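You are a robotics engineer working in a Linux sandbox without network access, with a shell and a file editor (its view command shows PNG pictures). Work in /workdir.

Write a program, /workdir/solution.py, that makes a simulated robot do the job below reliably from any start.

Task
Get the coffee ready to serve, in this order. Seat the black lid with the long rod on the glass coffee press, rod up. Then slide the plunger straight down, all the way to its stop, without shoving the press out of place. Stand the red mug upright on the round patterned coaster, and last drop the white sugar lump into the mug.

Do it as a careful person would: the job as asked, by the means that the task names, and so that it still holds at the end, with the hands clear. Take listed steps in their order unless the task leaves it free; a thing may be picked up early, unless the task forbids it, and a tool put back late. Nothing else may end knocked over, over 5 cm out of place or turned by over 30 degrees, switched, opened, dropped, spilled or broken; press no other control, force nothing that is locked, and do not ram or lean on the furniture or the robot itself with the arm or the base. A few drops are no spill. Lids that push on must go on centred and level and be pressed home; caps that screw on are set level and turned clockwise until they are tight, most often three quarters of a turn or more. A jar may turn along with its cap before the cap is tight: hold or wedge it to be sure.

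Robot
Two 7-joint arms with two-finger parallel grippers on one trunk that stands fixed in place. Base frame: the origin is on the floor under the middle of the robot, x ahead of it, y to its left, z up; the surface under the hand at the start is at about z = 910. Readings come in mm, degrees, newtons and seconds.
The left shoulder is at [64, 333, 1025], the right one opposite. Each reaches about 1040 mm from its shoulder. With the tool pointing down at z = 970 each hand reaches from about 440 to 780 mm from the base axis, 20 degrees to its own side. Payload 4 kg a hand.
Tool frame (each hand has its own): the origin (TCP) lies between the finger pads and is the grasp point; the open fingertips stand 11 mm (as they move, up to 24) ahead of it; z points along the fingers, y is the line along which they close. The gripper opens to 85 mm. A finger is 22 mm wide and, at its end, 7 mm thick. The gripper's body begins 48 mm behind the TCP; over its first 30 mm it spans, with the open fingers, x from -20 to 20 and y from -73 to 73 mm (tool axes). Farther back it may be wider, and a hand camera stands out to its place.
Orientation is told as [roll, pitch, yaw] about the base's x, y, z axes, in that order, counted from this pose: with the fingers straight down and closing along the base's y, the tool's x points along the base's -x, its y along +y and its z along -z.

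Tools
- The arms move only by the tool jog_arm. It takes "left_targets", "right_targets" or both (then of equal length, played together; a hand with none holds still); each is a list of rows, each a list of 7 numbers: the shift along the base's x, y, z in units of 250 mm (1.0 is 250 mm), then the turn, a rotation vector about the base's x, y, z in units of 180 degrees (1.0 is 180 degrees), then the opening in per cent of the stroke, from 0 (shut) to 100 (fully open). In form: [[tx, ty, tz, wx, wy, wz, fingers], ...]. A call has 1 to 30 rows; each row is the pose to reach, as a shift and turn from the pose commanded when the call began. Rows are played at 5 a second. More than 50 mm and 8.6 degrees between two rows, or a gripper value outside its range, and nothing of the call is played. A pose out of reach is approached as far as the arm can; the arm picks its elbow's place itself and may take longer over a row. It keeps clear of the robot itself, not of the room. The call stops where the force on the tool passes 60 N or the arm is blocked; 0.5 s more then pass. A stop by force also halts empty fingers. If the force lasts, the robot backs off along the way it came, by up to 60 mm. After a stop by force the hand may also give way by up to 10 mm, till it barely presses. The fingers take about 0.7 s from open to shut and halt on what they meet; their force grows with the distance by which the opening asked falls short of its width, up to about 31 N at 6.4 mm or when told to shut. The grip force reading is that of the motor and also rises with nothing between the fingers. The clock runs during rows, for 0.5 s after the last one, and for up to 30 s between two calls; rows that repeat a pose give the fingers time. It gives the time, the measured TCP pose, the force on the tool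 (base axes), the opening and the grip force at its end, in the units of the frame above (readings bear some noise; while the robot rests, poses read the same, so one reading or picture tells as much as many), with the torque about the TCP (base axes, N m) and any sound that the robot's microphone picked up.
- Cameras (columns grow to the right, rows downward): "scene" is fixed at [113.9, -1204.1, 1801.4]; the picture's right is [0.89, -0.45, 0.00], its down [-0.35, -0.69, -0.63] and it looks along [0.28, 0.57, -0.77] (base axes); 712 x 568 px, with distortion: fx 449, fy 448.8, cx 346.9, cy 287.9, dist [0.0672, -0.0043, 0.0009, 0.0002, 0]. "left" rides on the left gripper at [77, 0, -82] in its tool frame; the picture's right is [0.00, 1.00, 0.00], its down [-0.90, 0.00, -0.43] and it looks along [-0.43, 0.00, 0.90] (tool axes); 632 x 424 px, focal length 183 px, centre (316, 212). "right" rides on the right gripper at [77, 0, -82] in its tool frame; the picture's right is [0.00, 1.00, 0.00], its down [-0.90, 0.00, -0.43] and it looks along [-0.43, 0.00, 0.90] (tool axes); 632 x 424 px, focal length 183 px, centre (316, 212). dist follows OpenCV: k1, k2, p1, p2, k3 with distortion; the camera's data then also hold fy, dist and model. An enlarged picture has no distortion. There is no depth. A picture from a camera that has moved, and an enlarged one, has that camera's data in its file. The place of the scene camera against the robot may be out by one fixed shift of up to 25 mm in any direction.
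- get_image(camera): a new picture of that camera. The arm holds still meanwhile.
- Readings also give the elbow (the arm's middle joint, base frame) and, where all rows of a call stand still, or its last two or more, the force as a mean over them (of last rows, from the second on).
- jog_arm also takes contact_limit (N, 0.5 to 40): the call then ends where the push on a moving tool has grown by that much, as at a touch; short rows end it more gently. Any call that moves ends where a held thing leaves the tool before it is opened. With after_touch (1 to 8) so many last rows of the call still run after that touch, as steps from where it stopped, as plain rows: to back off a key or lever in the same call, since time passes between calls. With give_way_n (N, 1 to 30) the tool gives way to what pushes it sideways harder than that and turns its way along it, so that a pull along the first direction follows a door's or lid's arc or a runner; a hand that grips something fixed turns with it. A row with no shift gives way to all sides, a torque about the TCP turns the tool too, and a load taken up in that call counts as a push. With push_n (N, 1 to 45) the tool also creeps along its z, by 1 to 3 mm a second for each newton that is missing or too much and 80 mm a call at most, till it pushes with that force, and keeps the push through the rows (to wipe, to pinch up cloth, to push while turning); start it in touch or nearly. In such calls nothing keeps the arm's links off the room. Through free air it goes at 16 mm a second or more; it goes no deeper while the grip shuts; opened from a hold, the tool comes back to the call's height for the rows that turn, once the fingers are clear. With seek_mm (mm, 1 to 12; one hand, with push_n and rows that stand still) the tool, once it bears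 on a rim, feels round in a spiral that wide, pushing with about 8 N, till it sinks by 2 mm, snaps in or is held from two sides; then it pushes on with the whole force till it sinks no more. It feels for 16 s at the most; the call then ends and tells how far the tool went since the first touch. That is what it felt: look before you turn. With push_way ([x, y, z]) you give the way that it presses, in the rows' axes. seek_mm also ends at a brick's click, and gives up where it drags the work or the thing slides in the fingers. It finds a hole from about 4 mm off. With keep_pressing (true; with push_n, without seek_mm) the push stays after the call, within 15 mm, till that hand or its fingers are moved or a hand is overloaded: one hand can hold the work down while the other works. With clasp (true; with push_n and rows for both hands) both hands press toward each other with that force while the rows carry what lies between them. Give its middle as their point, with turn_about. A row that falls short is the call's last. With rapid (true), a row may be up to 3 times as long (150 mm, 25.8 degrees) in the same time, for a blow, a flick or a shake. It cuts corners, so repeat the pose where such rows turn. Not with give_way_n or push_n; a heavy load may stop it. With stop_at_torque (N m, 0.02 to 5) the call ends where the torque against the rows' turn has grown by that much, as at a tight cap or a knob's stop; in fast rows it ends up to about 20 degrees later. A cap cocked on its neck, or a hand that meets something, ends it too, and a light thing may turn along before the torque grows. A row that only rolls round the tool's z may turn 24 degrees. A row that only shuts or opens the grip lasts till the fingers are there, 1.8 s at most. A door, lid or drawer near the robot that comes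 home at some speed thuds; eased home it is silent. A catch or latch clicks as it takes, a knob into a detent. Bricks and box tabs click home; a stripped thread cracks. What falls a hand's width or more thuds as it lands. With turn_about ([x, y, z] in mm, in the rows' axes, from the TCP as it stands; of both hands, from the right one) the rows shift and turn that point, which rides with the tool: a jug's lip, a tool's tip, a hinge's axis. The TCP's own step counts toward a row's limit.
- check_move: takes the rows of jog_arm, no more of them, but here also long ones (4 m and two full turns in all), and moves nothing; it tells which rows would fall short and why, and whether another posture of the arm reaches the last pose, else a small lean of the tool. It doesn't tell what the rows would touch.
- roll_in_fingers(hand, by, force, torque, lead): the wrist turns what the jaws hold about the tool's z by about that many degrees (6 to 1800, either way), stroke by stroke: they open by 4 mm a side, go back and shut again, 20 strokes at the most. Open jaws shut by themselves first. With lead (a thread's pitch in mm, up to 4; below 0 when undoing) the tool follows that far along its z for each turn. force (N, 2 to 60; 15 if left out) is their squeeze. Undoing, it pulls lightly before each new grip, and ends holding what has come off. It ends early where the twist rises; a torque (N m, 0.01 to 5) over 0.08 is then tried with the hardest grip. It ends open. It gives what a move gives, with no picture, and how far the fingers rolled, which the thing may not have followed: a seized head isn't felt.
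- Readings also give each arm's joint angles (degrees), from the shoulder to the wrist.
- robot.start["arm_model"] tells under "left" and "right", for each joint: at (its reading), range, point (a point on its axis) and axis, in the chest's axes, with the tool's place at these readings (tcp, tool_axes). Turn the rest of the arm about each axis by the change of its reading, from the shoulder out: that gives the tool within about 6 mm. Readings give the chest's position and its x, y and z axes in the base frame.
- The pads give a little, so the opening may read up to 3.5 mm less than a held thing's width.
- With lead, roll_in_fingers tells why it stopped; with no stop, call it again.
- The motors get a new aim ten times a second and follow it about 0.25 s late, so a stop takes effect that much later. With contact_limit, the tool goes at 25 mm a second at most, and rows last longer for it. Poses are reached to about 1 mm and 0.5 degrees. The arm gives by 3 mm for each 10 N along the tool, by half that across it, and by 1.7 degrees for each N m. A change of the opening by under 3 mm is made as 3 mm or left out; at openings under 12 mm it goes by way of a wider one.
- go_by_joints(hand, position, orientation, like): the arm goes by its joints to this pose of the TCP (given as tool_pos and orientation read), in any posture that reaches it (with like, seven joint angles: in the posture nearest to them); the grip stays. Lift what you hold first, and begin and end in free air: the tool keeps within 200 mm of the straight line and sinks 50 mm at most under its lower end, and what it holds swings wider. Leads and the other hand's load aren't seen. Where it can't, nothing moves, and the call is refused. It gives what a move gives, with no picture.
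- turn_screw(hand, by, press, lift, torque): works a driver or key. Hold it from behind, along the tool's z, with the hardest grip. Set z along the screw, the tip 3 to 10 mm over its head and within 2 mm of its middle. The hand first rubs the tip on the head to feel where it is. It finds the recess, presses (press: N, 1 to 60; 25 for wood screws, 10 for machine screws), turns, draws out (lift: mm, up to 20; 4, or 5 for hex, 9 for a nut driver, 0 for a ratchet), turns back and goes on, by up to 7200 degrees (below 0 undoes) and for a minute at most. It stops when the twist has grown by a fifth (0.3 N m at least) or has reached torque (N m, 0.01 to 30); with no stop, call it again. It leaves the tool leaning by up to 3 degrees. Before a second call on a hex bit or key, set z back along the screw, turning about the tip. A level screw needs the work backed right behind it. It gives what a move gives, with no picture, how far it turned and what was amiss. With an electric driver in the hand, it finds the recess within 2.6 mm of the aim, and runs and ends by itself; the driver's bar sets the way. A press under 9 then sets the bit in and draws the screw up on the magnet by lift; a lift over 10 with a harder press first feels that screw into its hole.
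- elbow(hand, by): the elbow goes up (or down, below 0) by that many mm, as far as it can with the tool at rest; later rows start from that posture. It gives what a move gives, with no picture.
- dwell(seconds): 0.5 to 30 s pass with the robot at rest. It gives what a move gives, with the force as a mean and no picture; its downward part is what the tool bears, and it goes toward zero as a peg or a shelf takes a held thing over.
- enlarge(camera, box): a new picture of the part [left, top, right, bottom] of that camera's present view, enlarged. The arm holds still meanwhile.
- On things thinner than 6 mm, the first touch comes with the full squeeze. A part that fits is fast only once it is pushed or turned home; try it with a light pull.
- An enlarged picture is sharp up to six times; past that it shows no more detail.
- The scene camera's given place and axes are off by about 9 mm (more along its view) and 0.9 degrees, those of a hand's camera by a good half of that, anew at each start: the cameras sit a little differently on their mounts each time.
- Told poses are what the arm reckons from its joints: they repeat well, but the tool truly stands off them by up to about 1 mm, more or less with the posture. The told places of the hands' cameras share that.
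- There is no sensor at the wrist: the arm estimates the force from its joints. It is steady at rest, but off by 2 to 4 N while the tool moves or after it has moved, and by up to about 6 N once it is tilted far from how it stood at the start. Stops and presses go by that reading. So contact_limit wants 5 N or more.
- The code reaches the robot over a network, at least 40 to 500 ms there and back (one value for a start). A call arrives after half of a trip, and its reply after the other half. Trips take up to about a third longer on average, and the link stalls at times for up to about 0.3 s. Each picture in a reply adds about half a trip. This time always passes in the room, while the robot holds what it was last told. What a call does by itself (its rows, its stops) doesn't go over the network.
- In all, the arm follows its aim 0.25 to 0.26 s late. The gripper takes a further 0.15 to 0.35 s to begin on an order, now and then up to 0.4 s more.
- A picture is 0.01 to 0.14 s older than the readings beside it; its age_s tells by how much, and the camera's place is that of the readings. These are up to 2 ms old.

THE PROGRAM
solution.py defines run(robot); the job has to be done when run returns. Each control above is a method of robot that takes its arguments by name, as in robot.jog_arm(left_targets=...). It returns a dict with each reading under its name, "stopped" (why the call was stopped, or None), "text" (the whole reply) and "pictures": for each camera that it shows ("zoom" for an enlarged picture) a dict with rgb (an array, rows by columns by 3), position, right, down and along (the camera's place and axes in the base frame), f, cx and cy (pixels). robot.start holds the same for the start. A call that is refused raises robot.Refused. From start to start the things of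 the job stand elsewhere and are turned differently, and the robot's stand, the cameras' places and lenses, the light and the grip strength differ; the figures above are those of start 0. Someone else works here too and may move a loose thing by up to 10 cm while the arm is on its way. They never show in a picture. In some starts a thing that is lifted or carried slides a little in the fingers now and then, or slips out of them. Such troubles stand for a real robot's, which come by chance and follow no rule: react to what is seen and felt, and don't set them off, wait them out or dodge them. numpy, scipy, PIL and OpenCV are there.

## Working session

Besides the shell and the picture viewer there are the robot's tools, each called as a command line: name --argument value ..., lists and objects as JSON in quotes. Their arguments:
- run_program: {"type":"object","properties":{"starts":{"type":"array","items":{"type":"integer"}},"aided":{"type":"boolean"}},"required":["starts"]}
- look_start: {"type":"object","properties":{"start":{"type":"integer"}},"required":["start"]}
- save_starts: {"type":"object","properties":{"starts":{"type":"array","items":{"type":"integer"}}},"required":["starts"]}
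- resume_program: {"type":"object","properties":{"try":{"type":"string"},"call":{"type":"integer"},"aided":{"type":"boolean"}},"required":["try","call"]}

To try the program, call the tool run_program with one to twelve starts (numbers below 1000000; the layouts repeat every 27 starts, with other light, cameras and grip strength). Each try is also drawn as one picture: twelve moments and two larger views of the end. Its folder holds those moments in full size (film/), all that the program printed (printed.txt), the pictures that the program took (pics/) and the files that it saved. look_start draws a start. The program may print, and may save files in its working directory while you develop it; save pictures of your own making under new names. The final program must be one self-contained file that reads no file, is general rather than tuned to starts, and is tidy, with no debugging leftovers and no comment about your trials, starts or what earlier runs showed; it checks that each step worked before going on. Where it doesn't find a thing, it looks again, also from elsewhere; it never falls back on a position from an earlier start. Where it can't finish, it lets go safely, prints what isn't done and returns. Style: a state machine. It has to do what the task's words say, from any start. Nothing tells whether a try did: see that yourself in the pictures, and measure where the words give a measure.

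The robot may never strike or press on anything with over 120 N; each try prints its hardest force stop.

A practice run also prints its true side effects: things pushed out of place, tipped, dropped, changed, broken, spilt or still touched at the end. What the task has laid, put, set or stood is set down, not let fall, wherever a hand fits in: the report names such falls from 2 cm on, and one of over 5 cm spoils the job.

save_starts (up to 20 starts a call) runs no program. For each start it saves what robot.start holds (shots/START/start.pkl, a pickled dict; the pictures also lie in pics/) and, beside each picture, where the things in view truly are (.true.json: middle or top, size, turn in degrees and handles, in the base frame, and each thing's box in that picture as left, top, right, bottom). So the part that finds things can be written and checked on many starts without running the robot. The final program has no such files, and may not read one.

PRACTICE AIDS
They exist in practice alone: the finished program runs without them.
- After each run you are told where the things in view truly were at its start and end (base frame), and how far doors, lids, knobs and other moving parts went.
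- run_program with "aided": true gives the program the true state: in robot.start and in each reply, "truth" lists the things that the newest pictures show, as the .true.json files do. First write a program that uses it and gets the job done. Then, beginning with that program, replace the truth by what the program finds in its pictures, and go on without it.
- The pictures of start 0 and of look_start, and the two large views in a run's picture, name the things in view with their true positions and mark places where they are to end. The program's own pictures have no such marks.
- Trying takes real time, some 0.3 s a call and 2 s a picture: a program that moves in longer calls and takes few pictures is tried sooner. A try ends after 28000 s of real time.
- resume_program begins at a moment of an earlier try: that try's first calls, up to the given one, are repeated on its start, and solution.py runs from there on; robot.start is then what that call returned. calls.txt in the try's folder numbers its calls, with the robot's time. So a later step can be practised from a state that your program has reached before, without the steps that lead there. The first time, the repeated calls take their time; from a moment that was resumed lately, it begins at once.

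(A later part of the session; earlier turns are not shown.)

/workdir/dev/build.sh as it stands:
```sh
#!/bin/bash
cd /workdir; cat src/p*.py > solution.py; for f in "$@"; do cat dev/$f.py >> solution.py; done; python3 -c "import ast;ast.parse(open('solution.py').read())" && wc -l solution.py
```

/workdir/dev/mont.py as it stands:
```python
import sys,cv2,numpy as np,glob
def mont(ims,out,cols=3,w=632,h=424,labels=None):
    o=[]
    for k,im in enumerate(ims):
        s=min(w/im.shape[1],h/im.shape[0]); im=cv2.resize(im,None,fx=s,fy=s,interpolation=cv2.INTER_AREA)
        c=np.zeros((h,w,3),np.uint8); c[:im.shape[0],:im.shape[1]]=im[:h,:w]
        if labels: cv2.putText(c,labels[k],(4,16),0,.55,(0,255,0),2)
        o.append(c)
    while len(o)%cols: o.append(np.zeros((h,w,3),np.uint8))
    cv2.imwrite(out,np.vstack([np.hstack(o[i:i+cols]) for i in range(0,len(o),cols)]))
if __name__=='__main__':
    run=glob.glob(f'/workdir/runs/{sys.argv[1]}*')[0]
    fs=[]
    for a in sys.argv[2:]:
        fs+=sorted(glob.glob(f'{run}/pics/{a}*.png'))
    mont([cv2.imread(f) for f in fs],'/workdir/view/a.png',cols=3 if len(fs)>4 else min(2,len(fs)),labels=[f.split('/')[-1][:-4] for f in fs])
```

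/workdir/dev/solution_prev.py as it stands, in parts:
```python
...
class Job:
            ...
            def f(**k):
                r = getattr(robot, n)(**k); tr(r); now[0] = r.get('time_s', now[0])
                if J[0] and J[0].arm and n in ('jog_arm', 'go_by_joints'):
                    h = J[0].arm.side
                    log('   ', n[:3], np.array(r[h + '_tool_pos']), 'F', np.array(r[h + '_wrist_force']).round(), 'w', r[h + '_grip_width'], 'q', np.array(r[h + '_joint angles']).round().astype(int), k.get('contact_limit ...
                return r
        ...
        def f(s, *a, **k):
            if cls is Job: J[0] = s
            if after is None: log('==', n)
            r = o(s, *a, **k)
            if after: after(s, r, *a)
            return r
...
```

View /workdir/runs/040_start207/film.png

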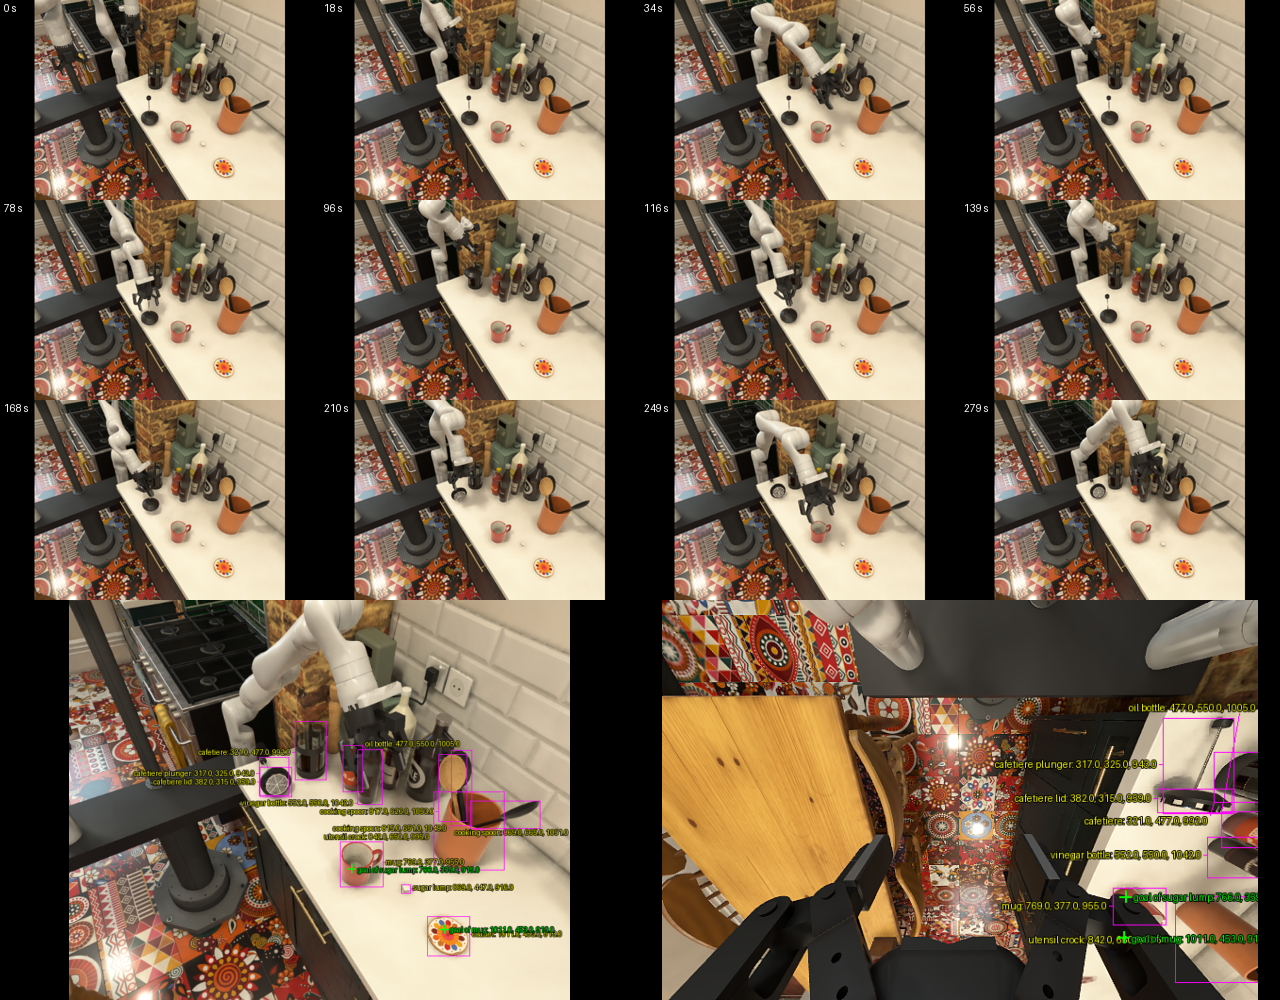

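```bash
cd /workdir && python3 - <<'EOF'
import sys,cv2; sys.path.insert(0,'dev')
from mont import mont
fs=['055_left','069_left','070_zoom','111_left','123_left','124_zoom','139_left']
mont([cv2.imread(f'runs/040_start207/pics/{f}.png') for f in fs],'view/a.png',3,560,376,fs)
EOF
for r in 037_start114 037_start119; do echo "### $r"; awk '/== seat_lid/{p=1} /== plunge/{p=0} p' runs/$r/log.txt | grep -v -E "route|pic|measure" | cut -c1-140 | head -30; done
```

```text
### 037_start114
90 == seat_lid
93     jog [ 458.4  387.5 1062.7] F [-0. -4.  0.] w 4.8 q [-23  -5 -29 118  29  41 -56]  
95     go_ [ 457.8  388.  1063.6] F [-2. -2.  0.] w 4.8 q [  5  -5  -2 119  32  43 -59]  
97     jog [ 444.1  407.1 1063.1] F [ 2. -3.  0.] w 4.8 q [  7   3  -8 112  39  62 -92]  
100     jog [ 429.9  427.5 1063. ] F [ 1. -2.  0.] w 4.8 q [   8   11   -5  102   37   77 -111]  
104     jog [ 430.4  427.6 1245.6] F [ 0.  0. -1.] w 4.4 q [  9   8  -4  71  36 104 -92]  
106     jog [ 341.7  516.6 1245.9] F [ 1. -3. -0.] w 4.4 q [  1   2   4  78  35 105 -95]  
106 brim [ 345.1  506.8 1148.5] err [0.1 0.8 1.5] lid-press [  2.8  -8.8 158. ]
106 SETBACK the lid has shifted in the fingers
106 == recover
110     jog [ 429.8  428.1 1245.9] F [ 0. -1. -0.] w 4.4 q [  9   8  -4  71  36 104 -92]  
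114     jog [ 430.4  427.7 1063. ] F [ 0. -0.  2.] w 4.4 q [   9   11   -4  102   36   77 -111]  
116     jog [ 444.2  407.6 1062.8] F [ 0. -1.  2.] w 4.4 q [  8   3  -6 112  39  62 -91]  
119     jog [ 458.4  387.7 1063.3] F [-0. -1. -1.] w 4.4 q [  6  -5  -2 119  32  43 -60]  
121     jog [ 471.4  367.6 1063. ] F [ 0. -1.  0.] w 4.4 q [ 23  -9  25 121   9  32  -8]  
123     go_ [ 471.6  367.6 1063.3] F [ 0. -2. -0.] w 4.4 q [ -5  -7   1 121  -1  32   2]  
126     jog [ 472.3  367.7 1025. ] F [-1. -1.  2.] w 4.4 q [ -4  -4   1 126  -2  23   2] 7 stopped in row 10 (left hand): the force on the t
129     jog [ 471.7  367.7 1025. ] F [-1. -1.  1.] w 85.3 q [ -4  -4   2 126  -2  24   3]  
129 TRUTH moved lid [461. 367. 931.] -> [ 458.  365. 1024.]
129 TRUTH moved rod [ 460.  367. 1001.] -> [ 460.  365. 1095.]
132     jog [ 472.   367.4 1124.9] F [-1. -2.  0.] w 85.3 q [ -4 -10   1 111  -1  44   2]  
132 TRUTH moved lid [ 458.  365. 1024.] -> [408. 365. 934.]
132 TRUTH moved rod [ 460.  365. 1095.] -> [ 414.  367. 1004.]
134     jog [ 418.8  362.5 1121.7] F [-0.  0.  0.] w 85.3 q [-4 -5  1 99  0 70  0]  
134 TRUTH moved lid [408. 365. 934.] -> [407. 365. 931.]
134 TRUTH moved rod [ 414.  367. 1004.] -> [ 406.  366. 1001.]
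134 TRUTH moved rod [ 406.  366. 1001.] -> [ 409.  365. 1002.]
134 brim None err None lid-press [  64.8 -149.8  -60. ]
134 brim [407.1 364.4 929.4] err [ 0.1 -0.6  1.4] lid-press [  64.8 -149.8  -61. ]
138     jog [ 367.5  415.9 1141.7] F [-0. -1.  0.] w 85.3 q [ -9  -9   1  99   6  77 -25]  
### 037_start119
83 == seat_lid
86     jog [ 428.8 -515.2 1063.4] F [ 1. -1.  0.] w 4.8 q [-24  -6  11 120 -20  35  35]  
87     go_ [ 428.7 -515.7 1063.4] F [ 2. -1.  0.] w 4.8 q [-34  -6   2 120 -22  35  37]  
90     jog [ 454.  -401.  1063.7] F [ 0. -2. -0.] w 4.8 q [-25  -5   2 119 -34  44  62]  
93     jog [ 453.3 -401.3 1246. ] F [ 0. -3.  1.] w 4.8 q [-25  -8   2  88 -23  74  42]  
95     go_ [ 453.6 -401.  1245.9] F [ 0. -3.  1.] w 4.8 q [-11  -9  13  88 -20  73  40]  
98     jog [ 516.  -293.1 1246.2] F [-0. -1.  0.] w 4.8 q [ -4  -1   5  81 -22  72  40]  
98 brim [ 516.2 -293.2 1114.2] err [ 0.2 -1.2  2.2] lid-press [  1.2   0.2 123. ]
98 SETBACK the lid has shifted in the fingers
98 == recover
101     jog [ 453.6 -401.3 1246.1] F [ 1. -3.  0.] w 4.8 q [-11  -9  13  88 -20  73  40]  
104     jog [ 453.9 -401.6 1068. ] F [-1. -2. 10.] w 4.8 q [-10  -6  16 119 -31  43  59]  
106     go_ [ 454.1 -401.5 1068. ] F [ 0. -2.  8.] w 4.8 q [-22  -6   5 119 -33  43  61]  
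109     jog [ 429.1 -514.6 1067.5] F [ 2.  2. 10.] w 4.8 q [-29  -7   7 120 -23  35  39]  
111     jog [ 405.  -628.5 1067.4] F [ 2.  5. 13.] w 5.2 q [-36  -2   5 115  -1  32   1]  
113     jog [ 405.2 -628.9 1067.3] F [1. 1. 1.] w 4.8 q [-36  -2   5 115  -1  31   1] 7 stopped in row 3 (right hand): the force on the tool
114     jog [ 405.  -628.5 1067.4] F [ 0. -1.  1.] w 4.8 q [-36  -2   5 115   0  31   0] 7 stopped in row 4 (right hand): the force on the t
115     jog [ 405.  -628.5 1067.4] F [ 0. -1.  2.] w 4.8 q [-36  -2   5 115   0  31   0] 7 stopped in row 4 (right hand): the force on the t
118     jog [ 404.9 -628.3 1067.1] F [ 0. -1.  0.] w 84.8 q [-36  -2   5 115   0  31   0]  
121     jog [ 404.7 -628.3 1167.2] F [ 2. -2.  0.] w 84.8 q [-35  -5   5  99   0  50   0]  
123     jog [ 366.  -593.6 1121.4] F [-0. -2.  0.] w 84.8 q [-35   1   6  94   0  70   0]  
123 brim [ 407.  -628.9  930. ] err [-0.  -0.9  2. ] lid-press [-107.8 -335.8  -61. ]
126     jog [ 423.5 -444.6 1137.7] F [ 0. -0. -0.] w 84.8 q [-23  -5  -5  98   0  68   0]  
128     jog [ 480.6 -295.7 1153.2] F [ 1. -2.  1.] w 84.8 q [-13  -3 -15  95  -2  63   3]  
130     go_ [ 480.5 -296.  1153.2] F [ 1. -2.  1.] w 84.8 q [-3 -3 -6 95 -1 63  2]  
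133     jog [ 515.8 -293.2 1176.2] F [ 0. -1.  2.] w 84.8 q [ -4  -4  -3  97 -10  54  17]  
136     jog [ 479.5 -404.9 1158.5] F [ 2. -2.  1.] w 84.8 q [-10  -9   3 104  -6  50  11]  
138     jog [ 443.2 -517.  1140.8] F [ 1. -3.  2.] w 84.8 q [-18  -8   9 107  -2  47   5]  
139     go_ [ 443.3 -516.7 1140.9] F [ 0. -2.  2.] w 84.8 q [-27  -8   1 107  -4  47   7]  
141     jog [ 407.  -629.  1122.8] F [ 1. -0.  1.] w 84.8 q [-33  -4   8 106   0  42   0]  
```

View /workdir/view/a.png

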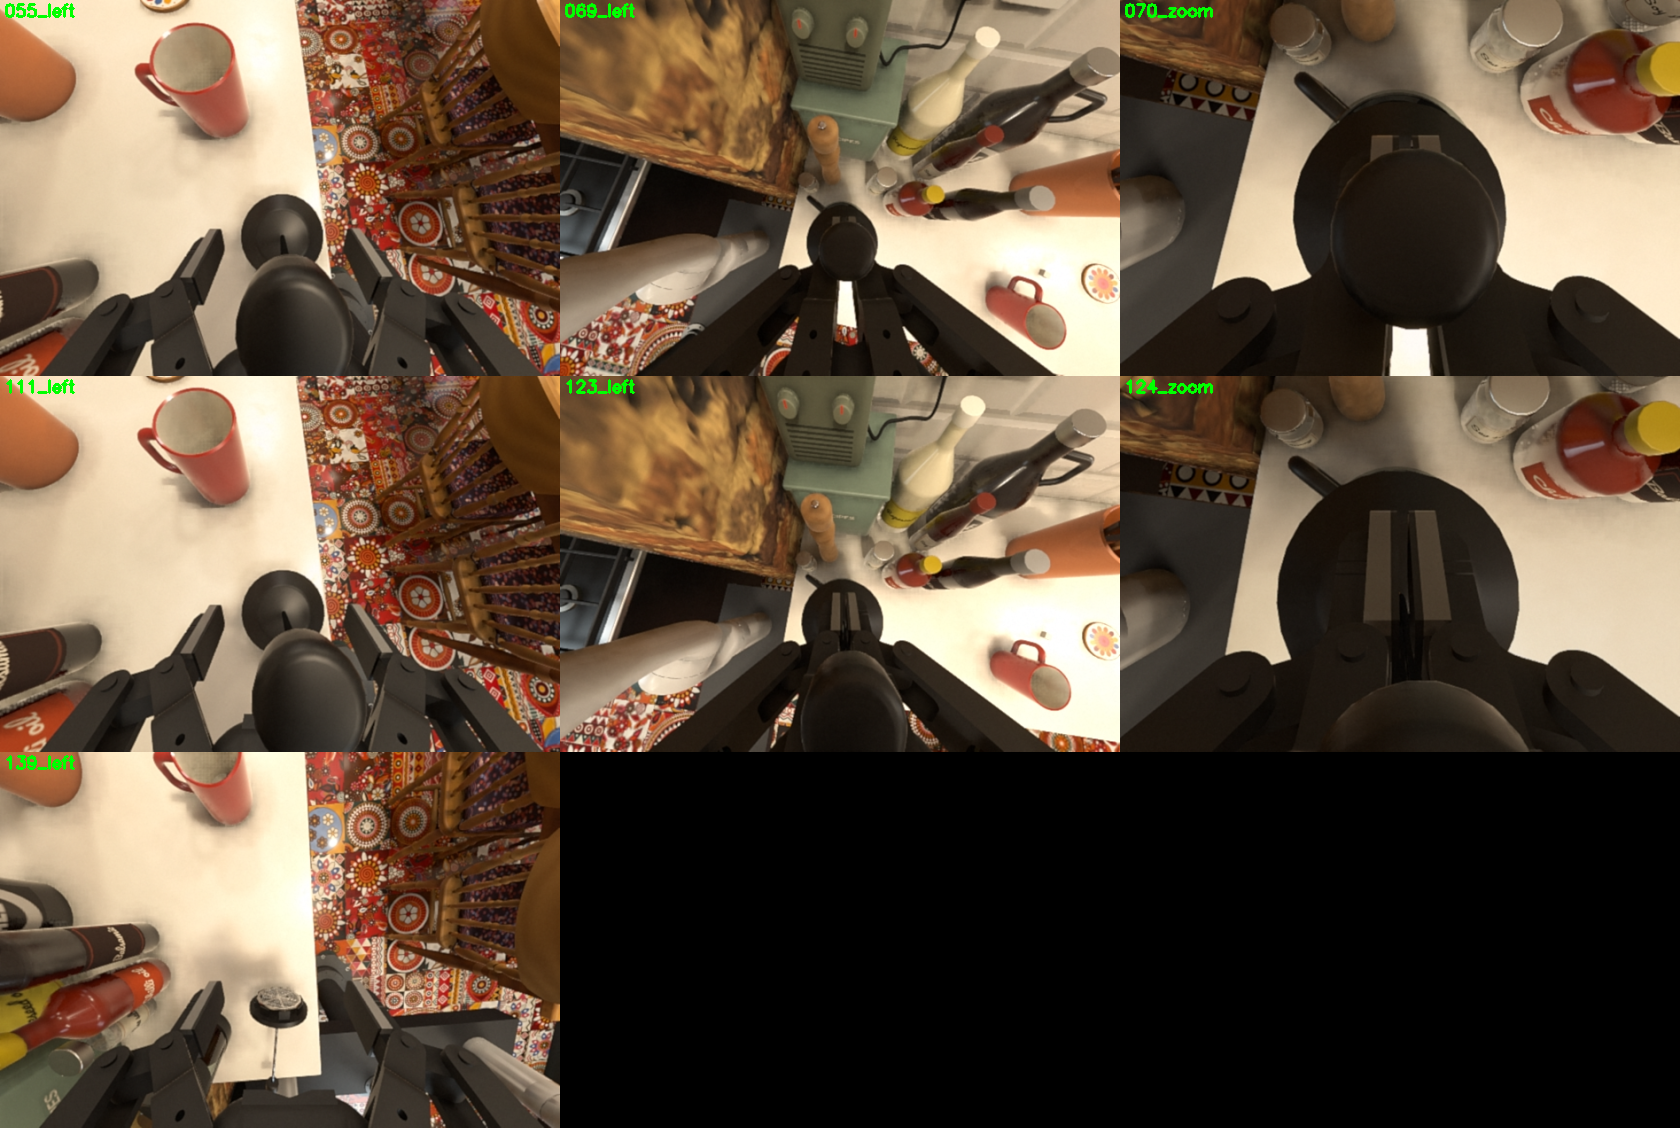

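```bash
cd /workdir && cat > dev/probe_hook.py <<'EOF'
import numpy as np
from scipy.spatial.transform import Rotation
BACK = 0
def run(robot):
    def show(tag):
        r = robot.get_image(camera="left")
        print(tag, [(t["centre"], t["tilt"]) for t in r["truth"] if t["name"] == "cafetiere lid"])
    s = robot.start
    print(s["left_tool_pos"], s["left_grip_width"])
    z = Rotation.from_euler("xyz", s["left_orientation"], degrees=True).apply([0, 0, -1])
    show("open")
    def go(d, n):
        robot.jog_arm(left_targets=[[*(np.array(d) * k / n / 250).tolist(), 0, 0, 0, 100] for k in range(1, n + 1)])
    if BACK:
        go(-BACK * z, 6); show("back")
    go([0, 0, 50], 5); show("up 50")
    go([0, 0, 50], 5); show("up 100")
EOF
cp dev/probe_hook.py solution.py
```

```text
(no output)
```

resume_program --try "040_start207" --call 109 --aided true

```text
start 207: the program ran to its end; ended at 209 s after 5 calls; force stops 0; side effects: cafetiere plunger is still touched; picture: runs/041_start207/film.png
truly, at the start (base frame, mm): cafetiere lid middle [587.0, 288.0, 930.0], turned -12.0 degrees; cafetiere middle [321.0, 477.0, 992.0], turned 150.0 degrees; cafetiere plunger middle [587.0, 288.0, 1002.0], slid to 0.5 (shut 0.0, open 130.0); mug middle [769.0, 377.0, 955.0], turned 82.0 degrees; coaster middle [1011.0, 453.0, 913.0], turned 74.0 degrees; sugar lump middle [869.0, 447.0, 916.0], turned -111.0 degrees; pepper mill head middle [292.0, 588.0, 1144.0], turned to 0.0 degrees (shut 0.0, open 360.0); radio volume knob middle [251.0, 686.0, 1206.0], turned to 0.0 degrees (shut 0.0, open 140.0); pepper mill middle [292.0, 588.0, 1012.0], turned 0.0 degrees; radio tuning knob middle [313.0, 686.0, 1206.0], turned to 0.0 degrees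 (shut 0.0, open 180.0); spice jar middle [243.0, 550.0, 952.0], turned 0.0 degrees; radio middle [282.0, 730.0, 1235.0], turned 0.0 degrees; spice jar middle [412.0, 580.0, 975.0], turned 0.0 degrees; oil bottle middle [477.0, 550.0, 1005.0], turned 0.0 degrees; recipe tin lid middle [307.0, 735.0, 1098.0], turned 0.0 degrees; vinegar bottle middle [552.0, 550.0, 1042.0], turned 0.0 degrees
truly, at the end (base frame, mm): cafetiere lid middle [546.0, 292.0, 1028.0], turned -13.0 degrees; cafetiere middle [321.0, 477.0, 992.0], turned 150.0 degrees; cafetiere plunger middle [553.0, 292.0, 1098.0], slid to 2.3 (shut 0.0, open 130.0); mug middle [769.0, 377.0, 955.0], turned 82.0 degrees; coaster middle [1011.0, 453.0, 913.0], turned 74.0 degrees; sugar lump middle [869.0, 447.0, 916.0], turned -111.0 degrees; vinegar bottle middle [552.0, 550.0, 1042.0], turned 0.0 degrees; oil bottle middle [477.0, 550.0, 1005.0], turned 0.0 degrees; spice jar middle [412.0, 580.0, 975.0], turned 0.0 degrees; sauce bottle middle [537.0, 650.0, 1020.0], turned 0.0 degrees; cooking spoon middle [817.0, 626.0, 1053.0], turned -178.0 degrees; pepper mill head middle [292.0, 588.0, 1144.0], turned to 0.0 degrees (shut 0.0, open 360.0); cooking spoon middle [815.0, 651.0, 1049.0], turned 177.0 degrees; pepper mill middle [292.0, 588.0, 1012.0], turned 0.0 degrees; pan drawer middle [762.0, 444.0, 777.0], slid to 0.0 (shut 0.0, open 400.0); narrow drawer middle [372.0, 448.0, 780.0], slid to 0.0 (shut 0.0, open 400.0)
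truly, parts that move: cafetiere plunger slides from 0 (shut) to 130 (open) mm: 0.5 at the start, 0.5 to 2.6 on the way, 2.3 at the end; pepper mill head turns from 0 (shut) to 360 (open) degrees: 0 at the start, 0 to 0 on the way, 0 at the end; radio volume knob turns from 0 (shut) to 140 (open) degrees: 0 at the start, 0 to 0 on the way, 0 at the end; radio tuning knob turns from 0 (shut) to 180 (open) degrees: 0 at the start, 0 to 0 on the way, 0 at the end; pan drawer slides from 0 (shut) to 400 (open) mm: 0 at the start, 0 to 0 on the way, 0 at the end; narrow drawer slides from 0 (shut) to 400 (open) mm: 0 at the start, 0 to 0 on the way, 0 at the end
[573.2, 289.8, 1028.9] 85.2
open [([556.0, 292.0, 931.0], 1)]
up 50 [([548.0, 293.0, 978.0], 5)]
up 100 [([551.0, 293.0, 1028.0], 4)]
```

```bash
cd /workdir && sed 's/^BACK = 0/BACK = 50/' dev/probe_hook.py > solution.py
```

```text
(no output)
```

resume_program --try "040_start207" --call 109 --aided true

```text
start 207: the program ran to its end; ended at 211 s after 7 calls; force stops 0; side effects: cafetiere plunger is still touched; picture: runs/042_start207/film.png
truly, at the start (base frame, mm): cafetiere lid middle [587.0, 288.0, 930.0], turned -12.0 degrees; cafetiere middle [321.0, 477.0, 992.0], turned 150.0 degrees; cafetiere plunger middle [587.0, 288.0, 1002.0], slid to 0.5 (shut 0.0, open 130.0); mug middle [769.0, 377.0, 955.0], turned 82.0 degrees; coaster middle [1011.0, 453.0, 913.0], turned 74.0 degrees; sugar lump middle [869.0, 447.0, 916.0], turned -111.0 degrees; pepper mill head middle [292.0, 588.0, 1144.0], turned to 0.0 degrees (shut 0.0, open 360.0); radio volume knob middle [251.0, 686.0, 1206.0], turned to 0.0 degrees (shut 0.0, open 140.0); pepper mill middle [292.0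, 588.0, 1012.0], turned 0.0 degrees; radio tuning knob middle [313.0, 686.0, 1206.0], turned to 0.0 degrees (shut 0.0, open 180.0); spice jar middle [243.0, 550.0, 952.0], turned 0.0 degrees; radio middle [282.0, 730.0, 1235.0], turned 0.0 degrees; spice jar middle [412.0, 580.0, 975.0], turned 0.0 degrees; oil bottle middle [477.0, 550.0, 1005.0], turned 0.0 degrees; recipe tin lid middle [307.0, 735.0, 1098.0], turned 0.0 degrees; vinegar bottle middle [552.0, 550.0, 1042.0], turned 0.0 degrees
truly, at the end (base frame, mm): cafetiere lid middle [532.0, 294.0, 1069.0], turned -13.0 degrees; cafetiere middle [321.0, 477.0, 992.0], turned 150.0 degrees; cafetiere plunger middle [532.0, 294.0, 1140.0], slid to 2.3 (shut 0.0, open 130.0); mug middle [769.0, 377.0, 955.0], turned 82.0 degrees; coaster middle [1011.0, 453.0, 913.0], turned 74.0 degrees; sugar lump middle [869.0, 447.0, 916.0], turned -111.0 degrees; vinegar bottle middle [552.0, 550.0, 1042.0], turned 0.0 degrees; oil bottle middle [477.0, 550.0, 1005.0], turned 0.0 degrees; spice jar middle [412.0, 580.0, 975.0], turned 0.0 degrees; pepper mill head middle [292.0, 588.0, 1144.0], turned to 0.0 degrees (shut 0.0, open 360.0); sauce bottle middle [537.0, 650.0, 1020.0], turned 0.0 degrees; cooking spoon middle [817.0, 626.0, 1053.0], turned -178.0 degrees; pepper mill middle [292.0, 588.0, 1012.0], turned 0.0 degrees; cooking spoon middle [815.0, 651.0, 1049.0], turned 177.0 degrees
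truly, parts that move: cafetiere plunger slides from 0 (shut) to 130 (open) mm: 0.5 at the start, 0.5 to 2.3 on the way, 2.3 at the end; pepper mill head turns from 0 (shut) to 360 (open) degrees: 0 at the start, 0 to 0 on the way, 0 at the end; radio volume knob turns from 0 (shut) to 140 (open) degrees: 0 at the start, 0 to 0 on the way, 0 at the end; radio tuning knob turns from 0 (shut) to 180 (open) degrees: 0 at the start, 0 to 0 on the way, 0 at the end; pan drawer slides from 0 (shut) to 400 (open) mm: 0 at the start, 0 to 0 on the way, 0 at the end; narrow drawer slides from 0 (shut) to 400 (open) mm: 0 at the start, 0 to 0 on the way, 0 at the end
[573.2, 289.8, 1028.9] 85.2
open [([556.0, 292.0, 931.0], 1)]
back [([526.0, 294.0, 968.0], 3)]
up 50 [([516.0, 295.0, 1019.0], 6)]
up 100 [([524.0, 295.0, 1069.0], 3)]
```

```bash
cd /workdir && ls runs/042_start207/pics runs/042_start207/film | tr '\n' ' ' && python3 - <<'EOF'
import sys,cv2,glob; sys.path.insert(0,'dev')
from mont import mont
fs=sorted(glob.glob('runs/042_start207/pics/*left.png'))[-4:]
mont([cv2.imread(f) for f in fs],'view/a.png',2,790,530,[f[-12:] for f in fs])
EOF
```

```text
runs/042_start207/film: 00_202s.png 01_202s.png 02_202s.png 03_202s.png 04_202s.png 05_202s.png 06_211s.png 07_211s.png 08_211s.png 09_211s.png 10_211s.png 11_211s.png  runs/042_start207/pics: 139_left.json 139_left.png 141_left.json 141_left.png 143_left.json 143_left.png 145_left.json 145_left.png 
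```

View /workdir/view/a.png

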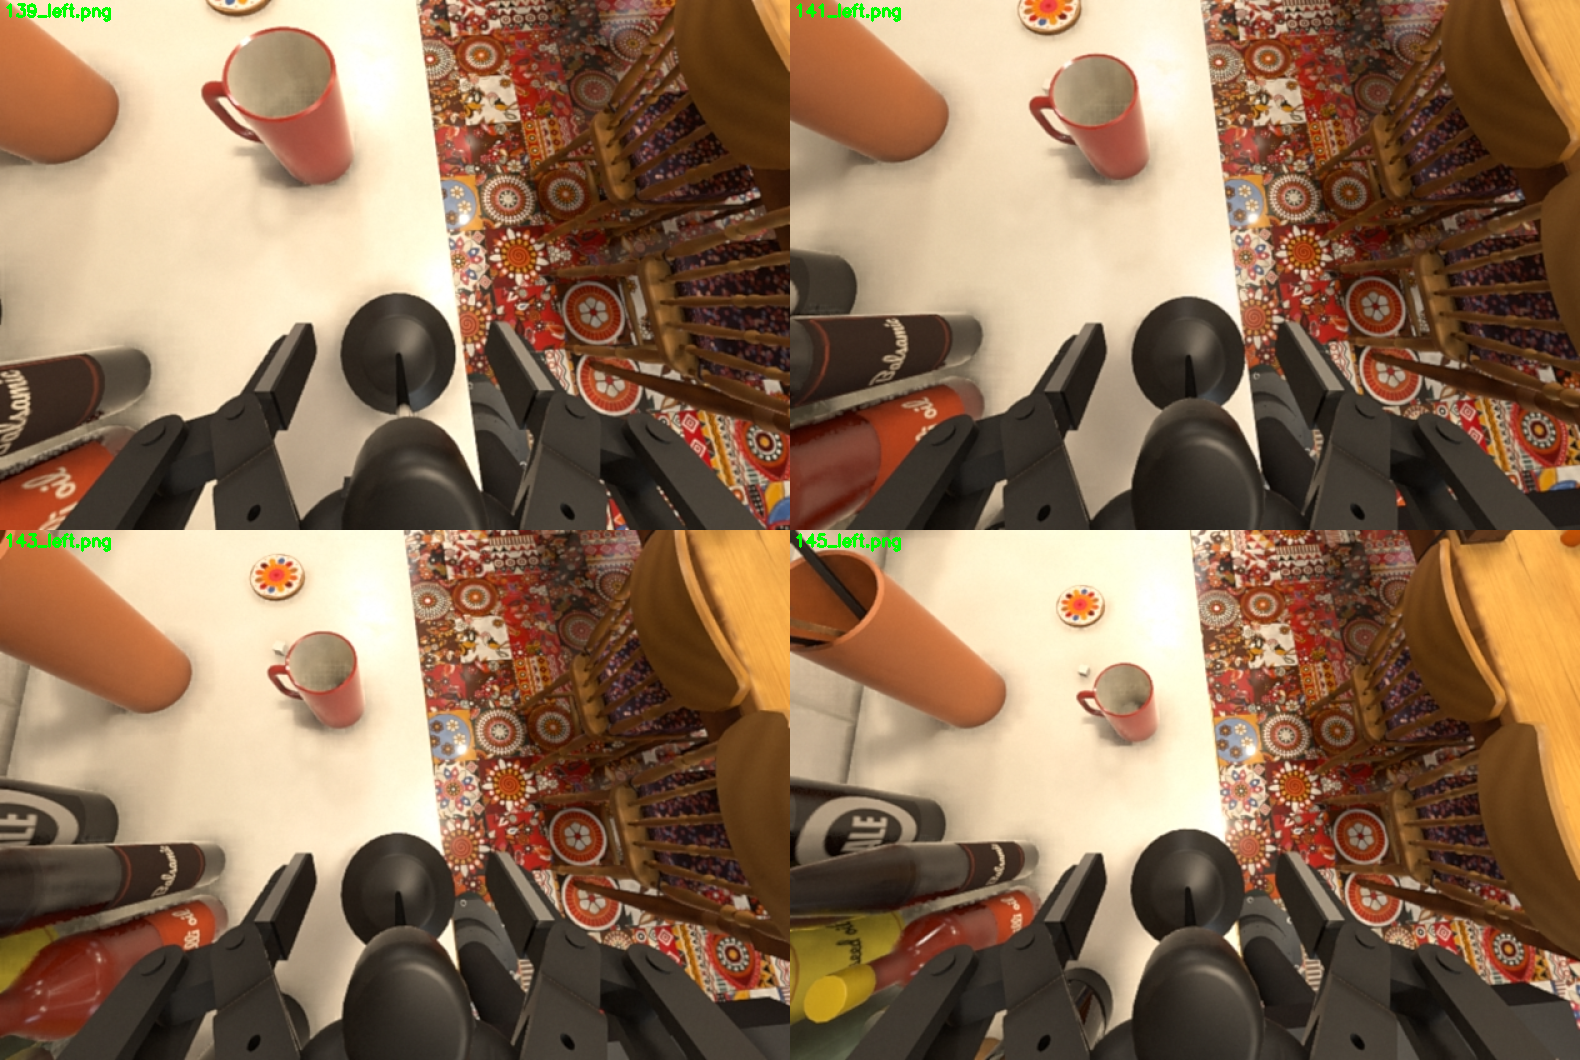

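View /workdir/runs/042_start207/film.png

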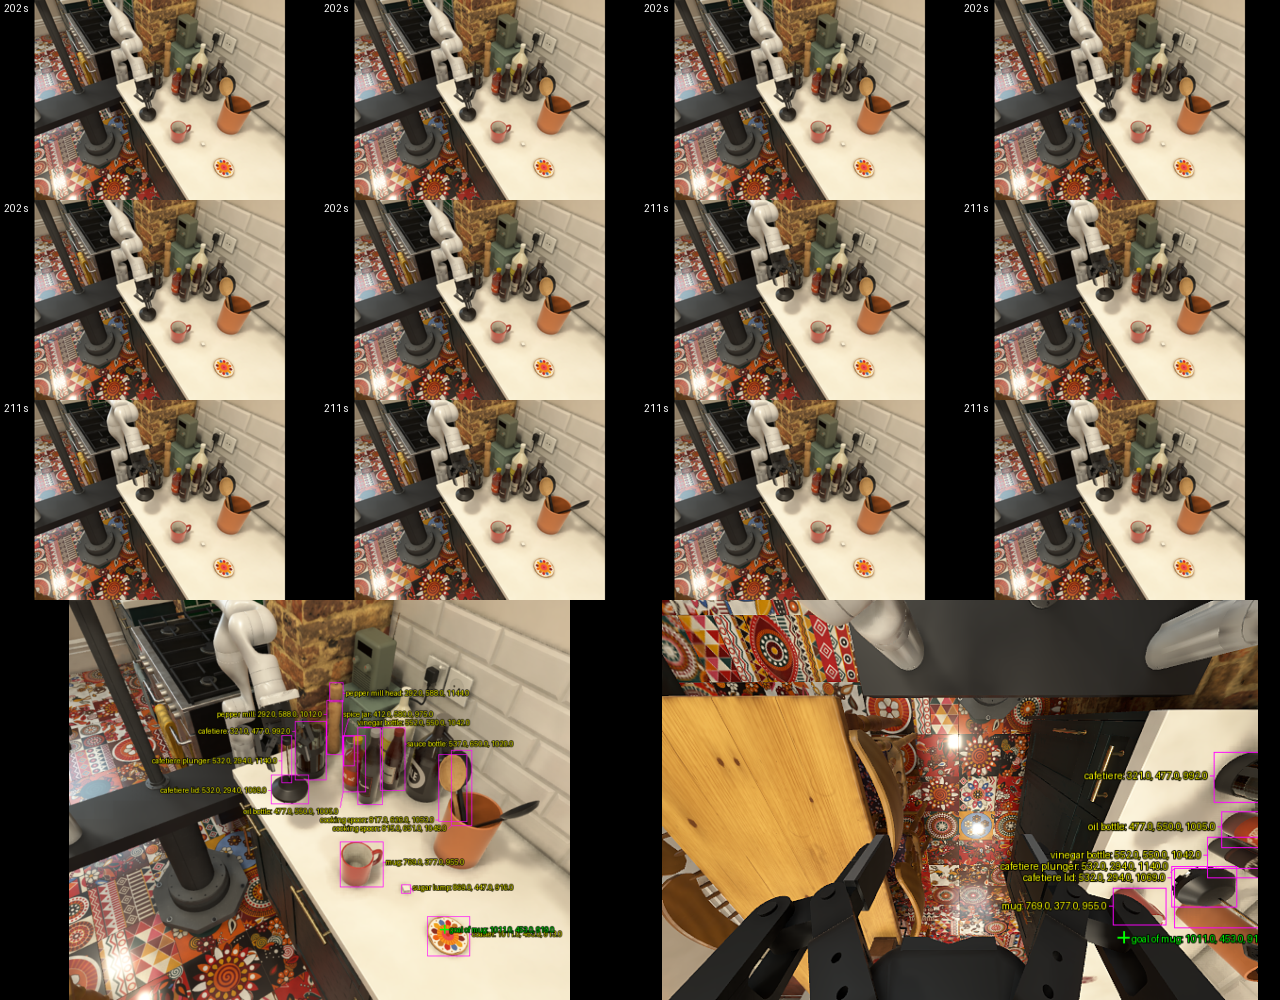

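```bash
cd /workdir && ls && ls dev runs | head -150 && cat dev/probe_hook.py && cat dev/build.sh
```

```text
dev
pics
runs
shots
solution.py
src
start0
view
dev:
S.pkl
ba.py
base.py
build.sh
e1.py
e2.py
e3.py
e4.py
ed.py
exp_seat.py
fing.py
fing2.py
geo.py
harness.py
he.pkl
he_sfm.pkl
k1.py
lg.sh
lib.py
mk_sugar.py
mont.py
probe_hook.py
sfm.py
sim_ik.py
sl.sh
solution_040.py
solution_prev.py
src_040
src_dbg
sugar.pkl
sum.sh
t1.py
t2.py
t20.py
t21.py
t22.py
t23.py
t24.py
t25.py
t26.py
t27.py
t28.py
t29.py
t3.py
t4.py
t5.py
t6.py
t7.py
t8.py
tab.py
v2.py
v3.py

runs:
003_start0
004_start0
005_start24
006_start1
006_start10
006_start11
006_start15
006_start19
006_start2
006_start25
006_start4
007_start0
007_start4
008_start0
009_start0
010_start0
010_start3
011_start0
011_start3
012_start0
012_start2
012_start24
012_start3
013_start2
013_start24
014_start0
014_start1
014_start3
015_start0
015_start1
015_start3
016_start0
017_start0
017_start1
018_start0
018_start2
018_start3
018_start4
018_start5
018_start6
019_start10
019_start11
019_start12
019_start4
019_start6
019_start7
019_start8
019_start9
020_start11
020_start15
020_start4
020_start7
020_start8
020_start9
021_start17
021_start18
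021_start19
021_start20
021_start24
021_start25
021_start9
022_start13
022_start14
022_start18
022_start19
022_start20
022_start24
023_start43
023_start48
023_start49
023_start50
023_start53
023_start54
023_start55
023_start56
024_start49
024_start53
024_start55
024_start56
024_start57
024_start59
024_start60
024_start64
025_start49
025_start53
025_start55
025_start56
025_start59
025_start60
026_start53
026_start56
026_start60
026_start70
026_start73
026_start75
import numpy as np
from scipy.spatial.transform import Rotation
BACK = 0
def run(robot):
    def show(tag):
        r = robot.get_image(camera="left")
        print(tag, [(t["centre"], t["tilt"]) for t in r["truth"] if t["name"] == "cafetiere lid"])
    s = robot.start
    print(s["left_tool_pos"], s["left_grip_width"])
    z = Rotation.from_euler("xyz", s["left_orientation"], degrees=True).apply([0, 0, -1])
    show("open")
    def go(d, n):
        robot.jog_arm(left_targets=[[*(np.array(d) * k / n / 250).tolist(), 0, 0, 0, 100] for k in range(1, n + 1)])
    if BACK:
        go(-BACK * z, 6); show("back")
    go([0, 0, 50], 5); show("up 50")
    go([0, 0, 50], 5); show("up 100")
#!/bin/bash
cd /workdir; cat src/p*.py > solution.py; for f in "$@"; do cat dev/$f.py >> solution.py; done; python3 -c "import ast;ast.parse(open('solution.py').read())" && wc -l solution.py
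```

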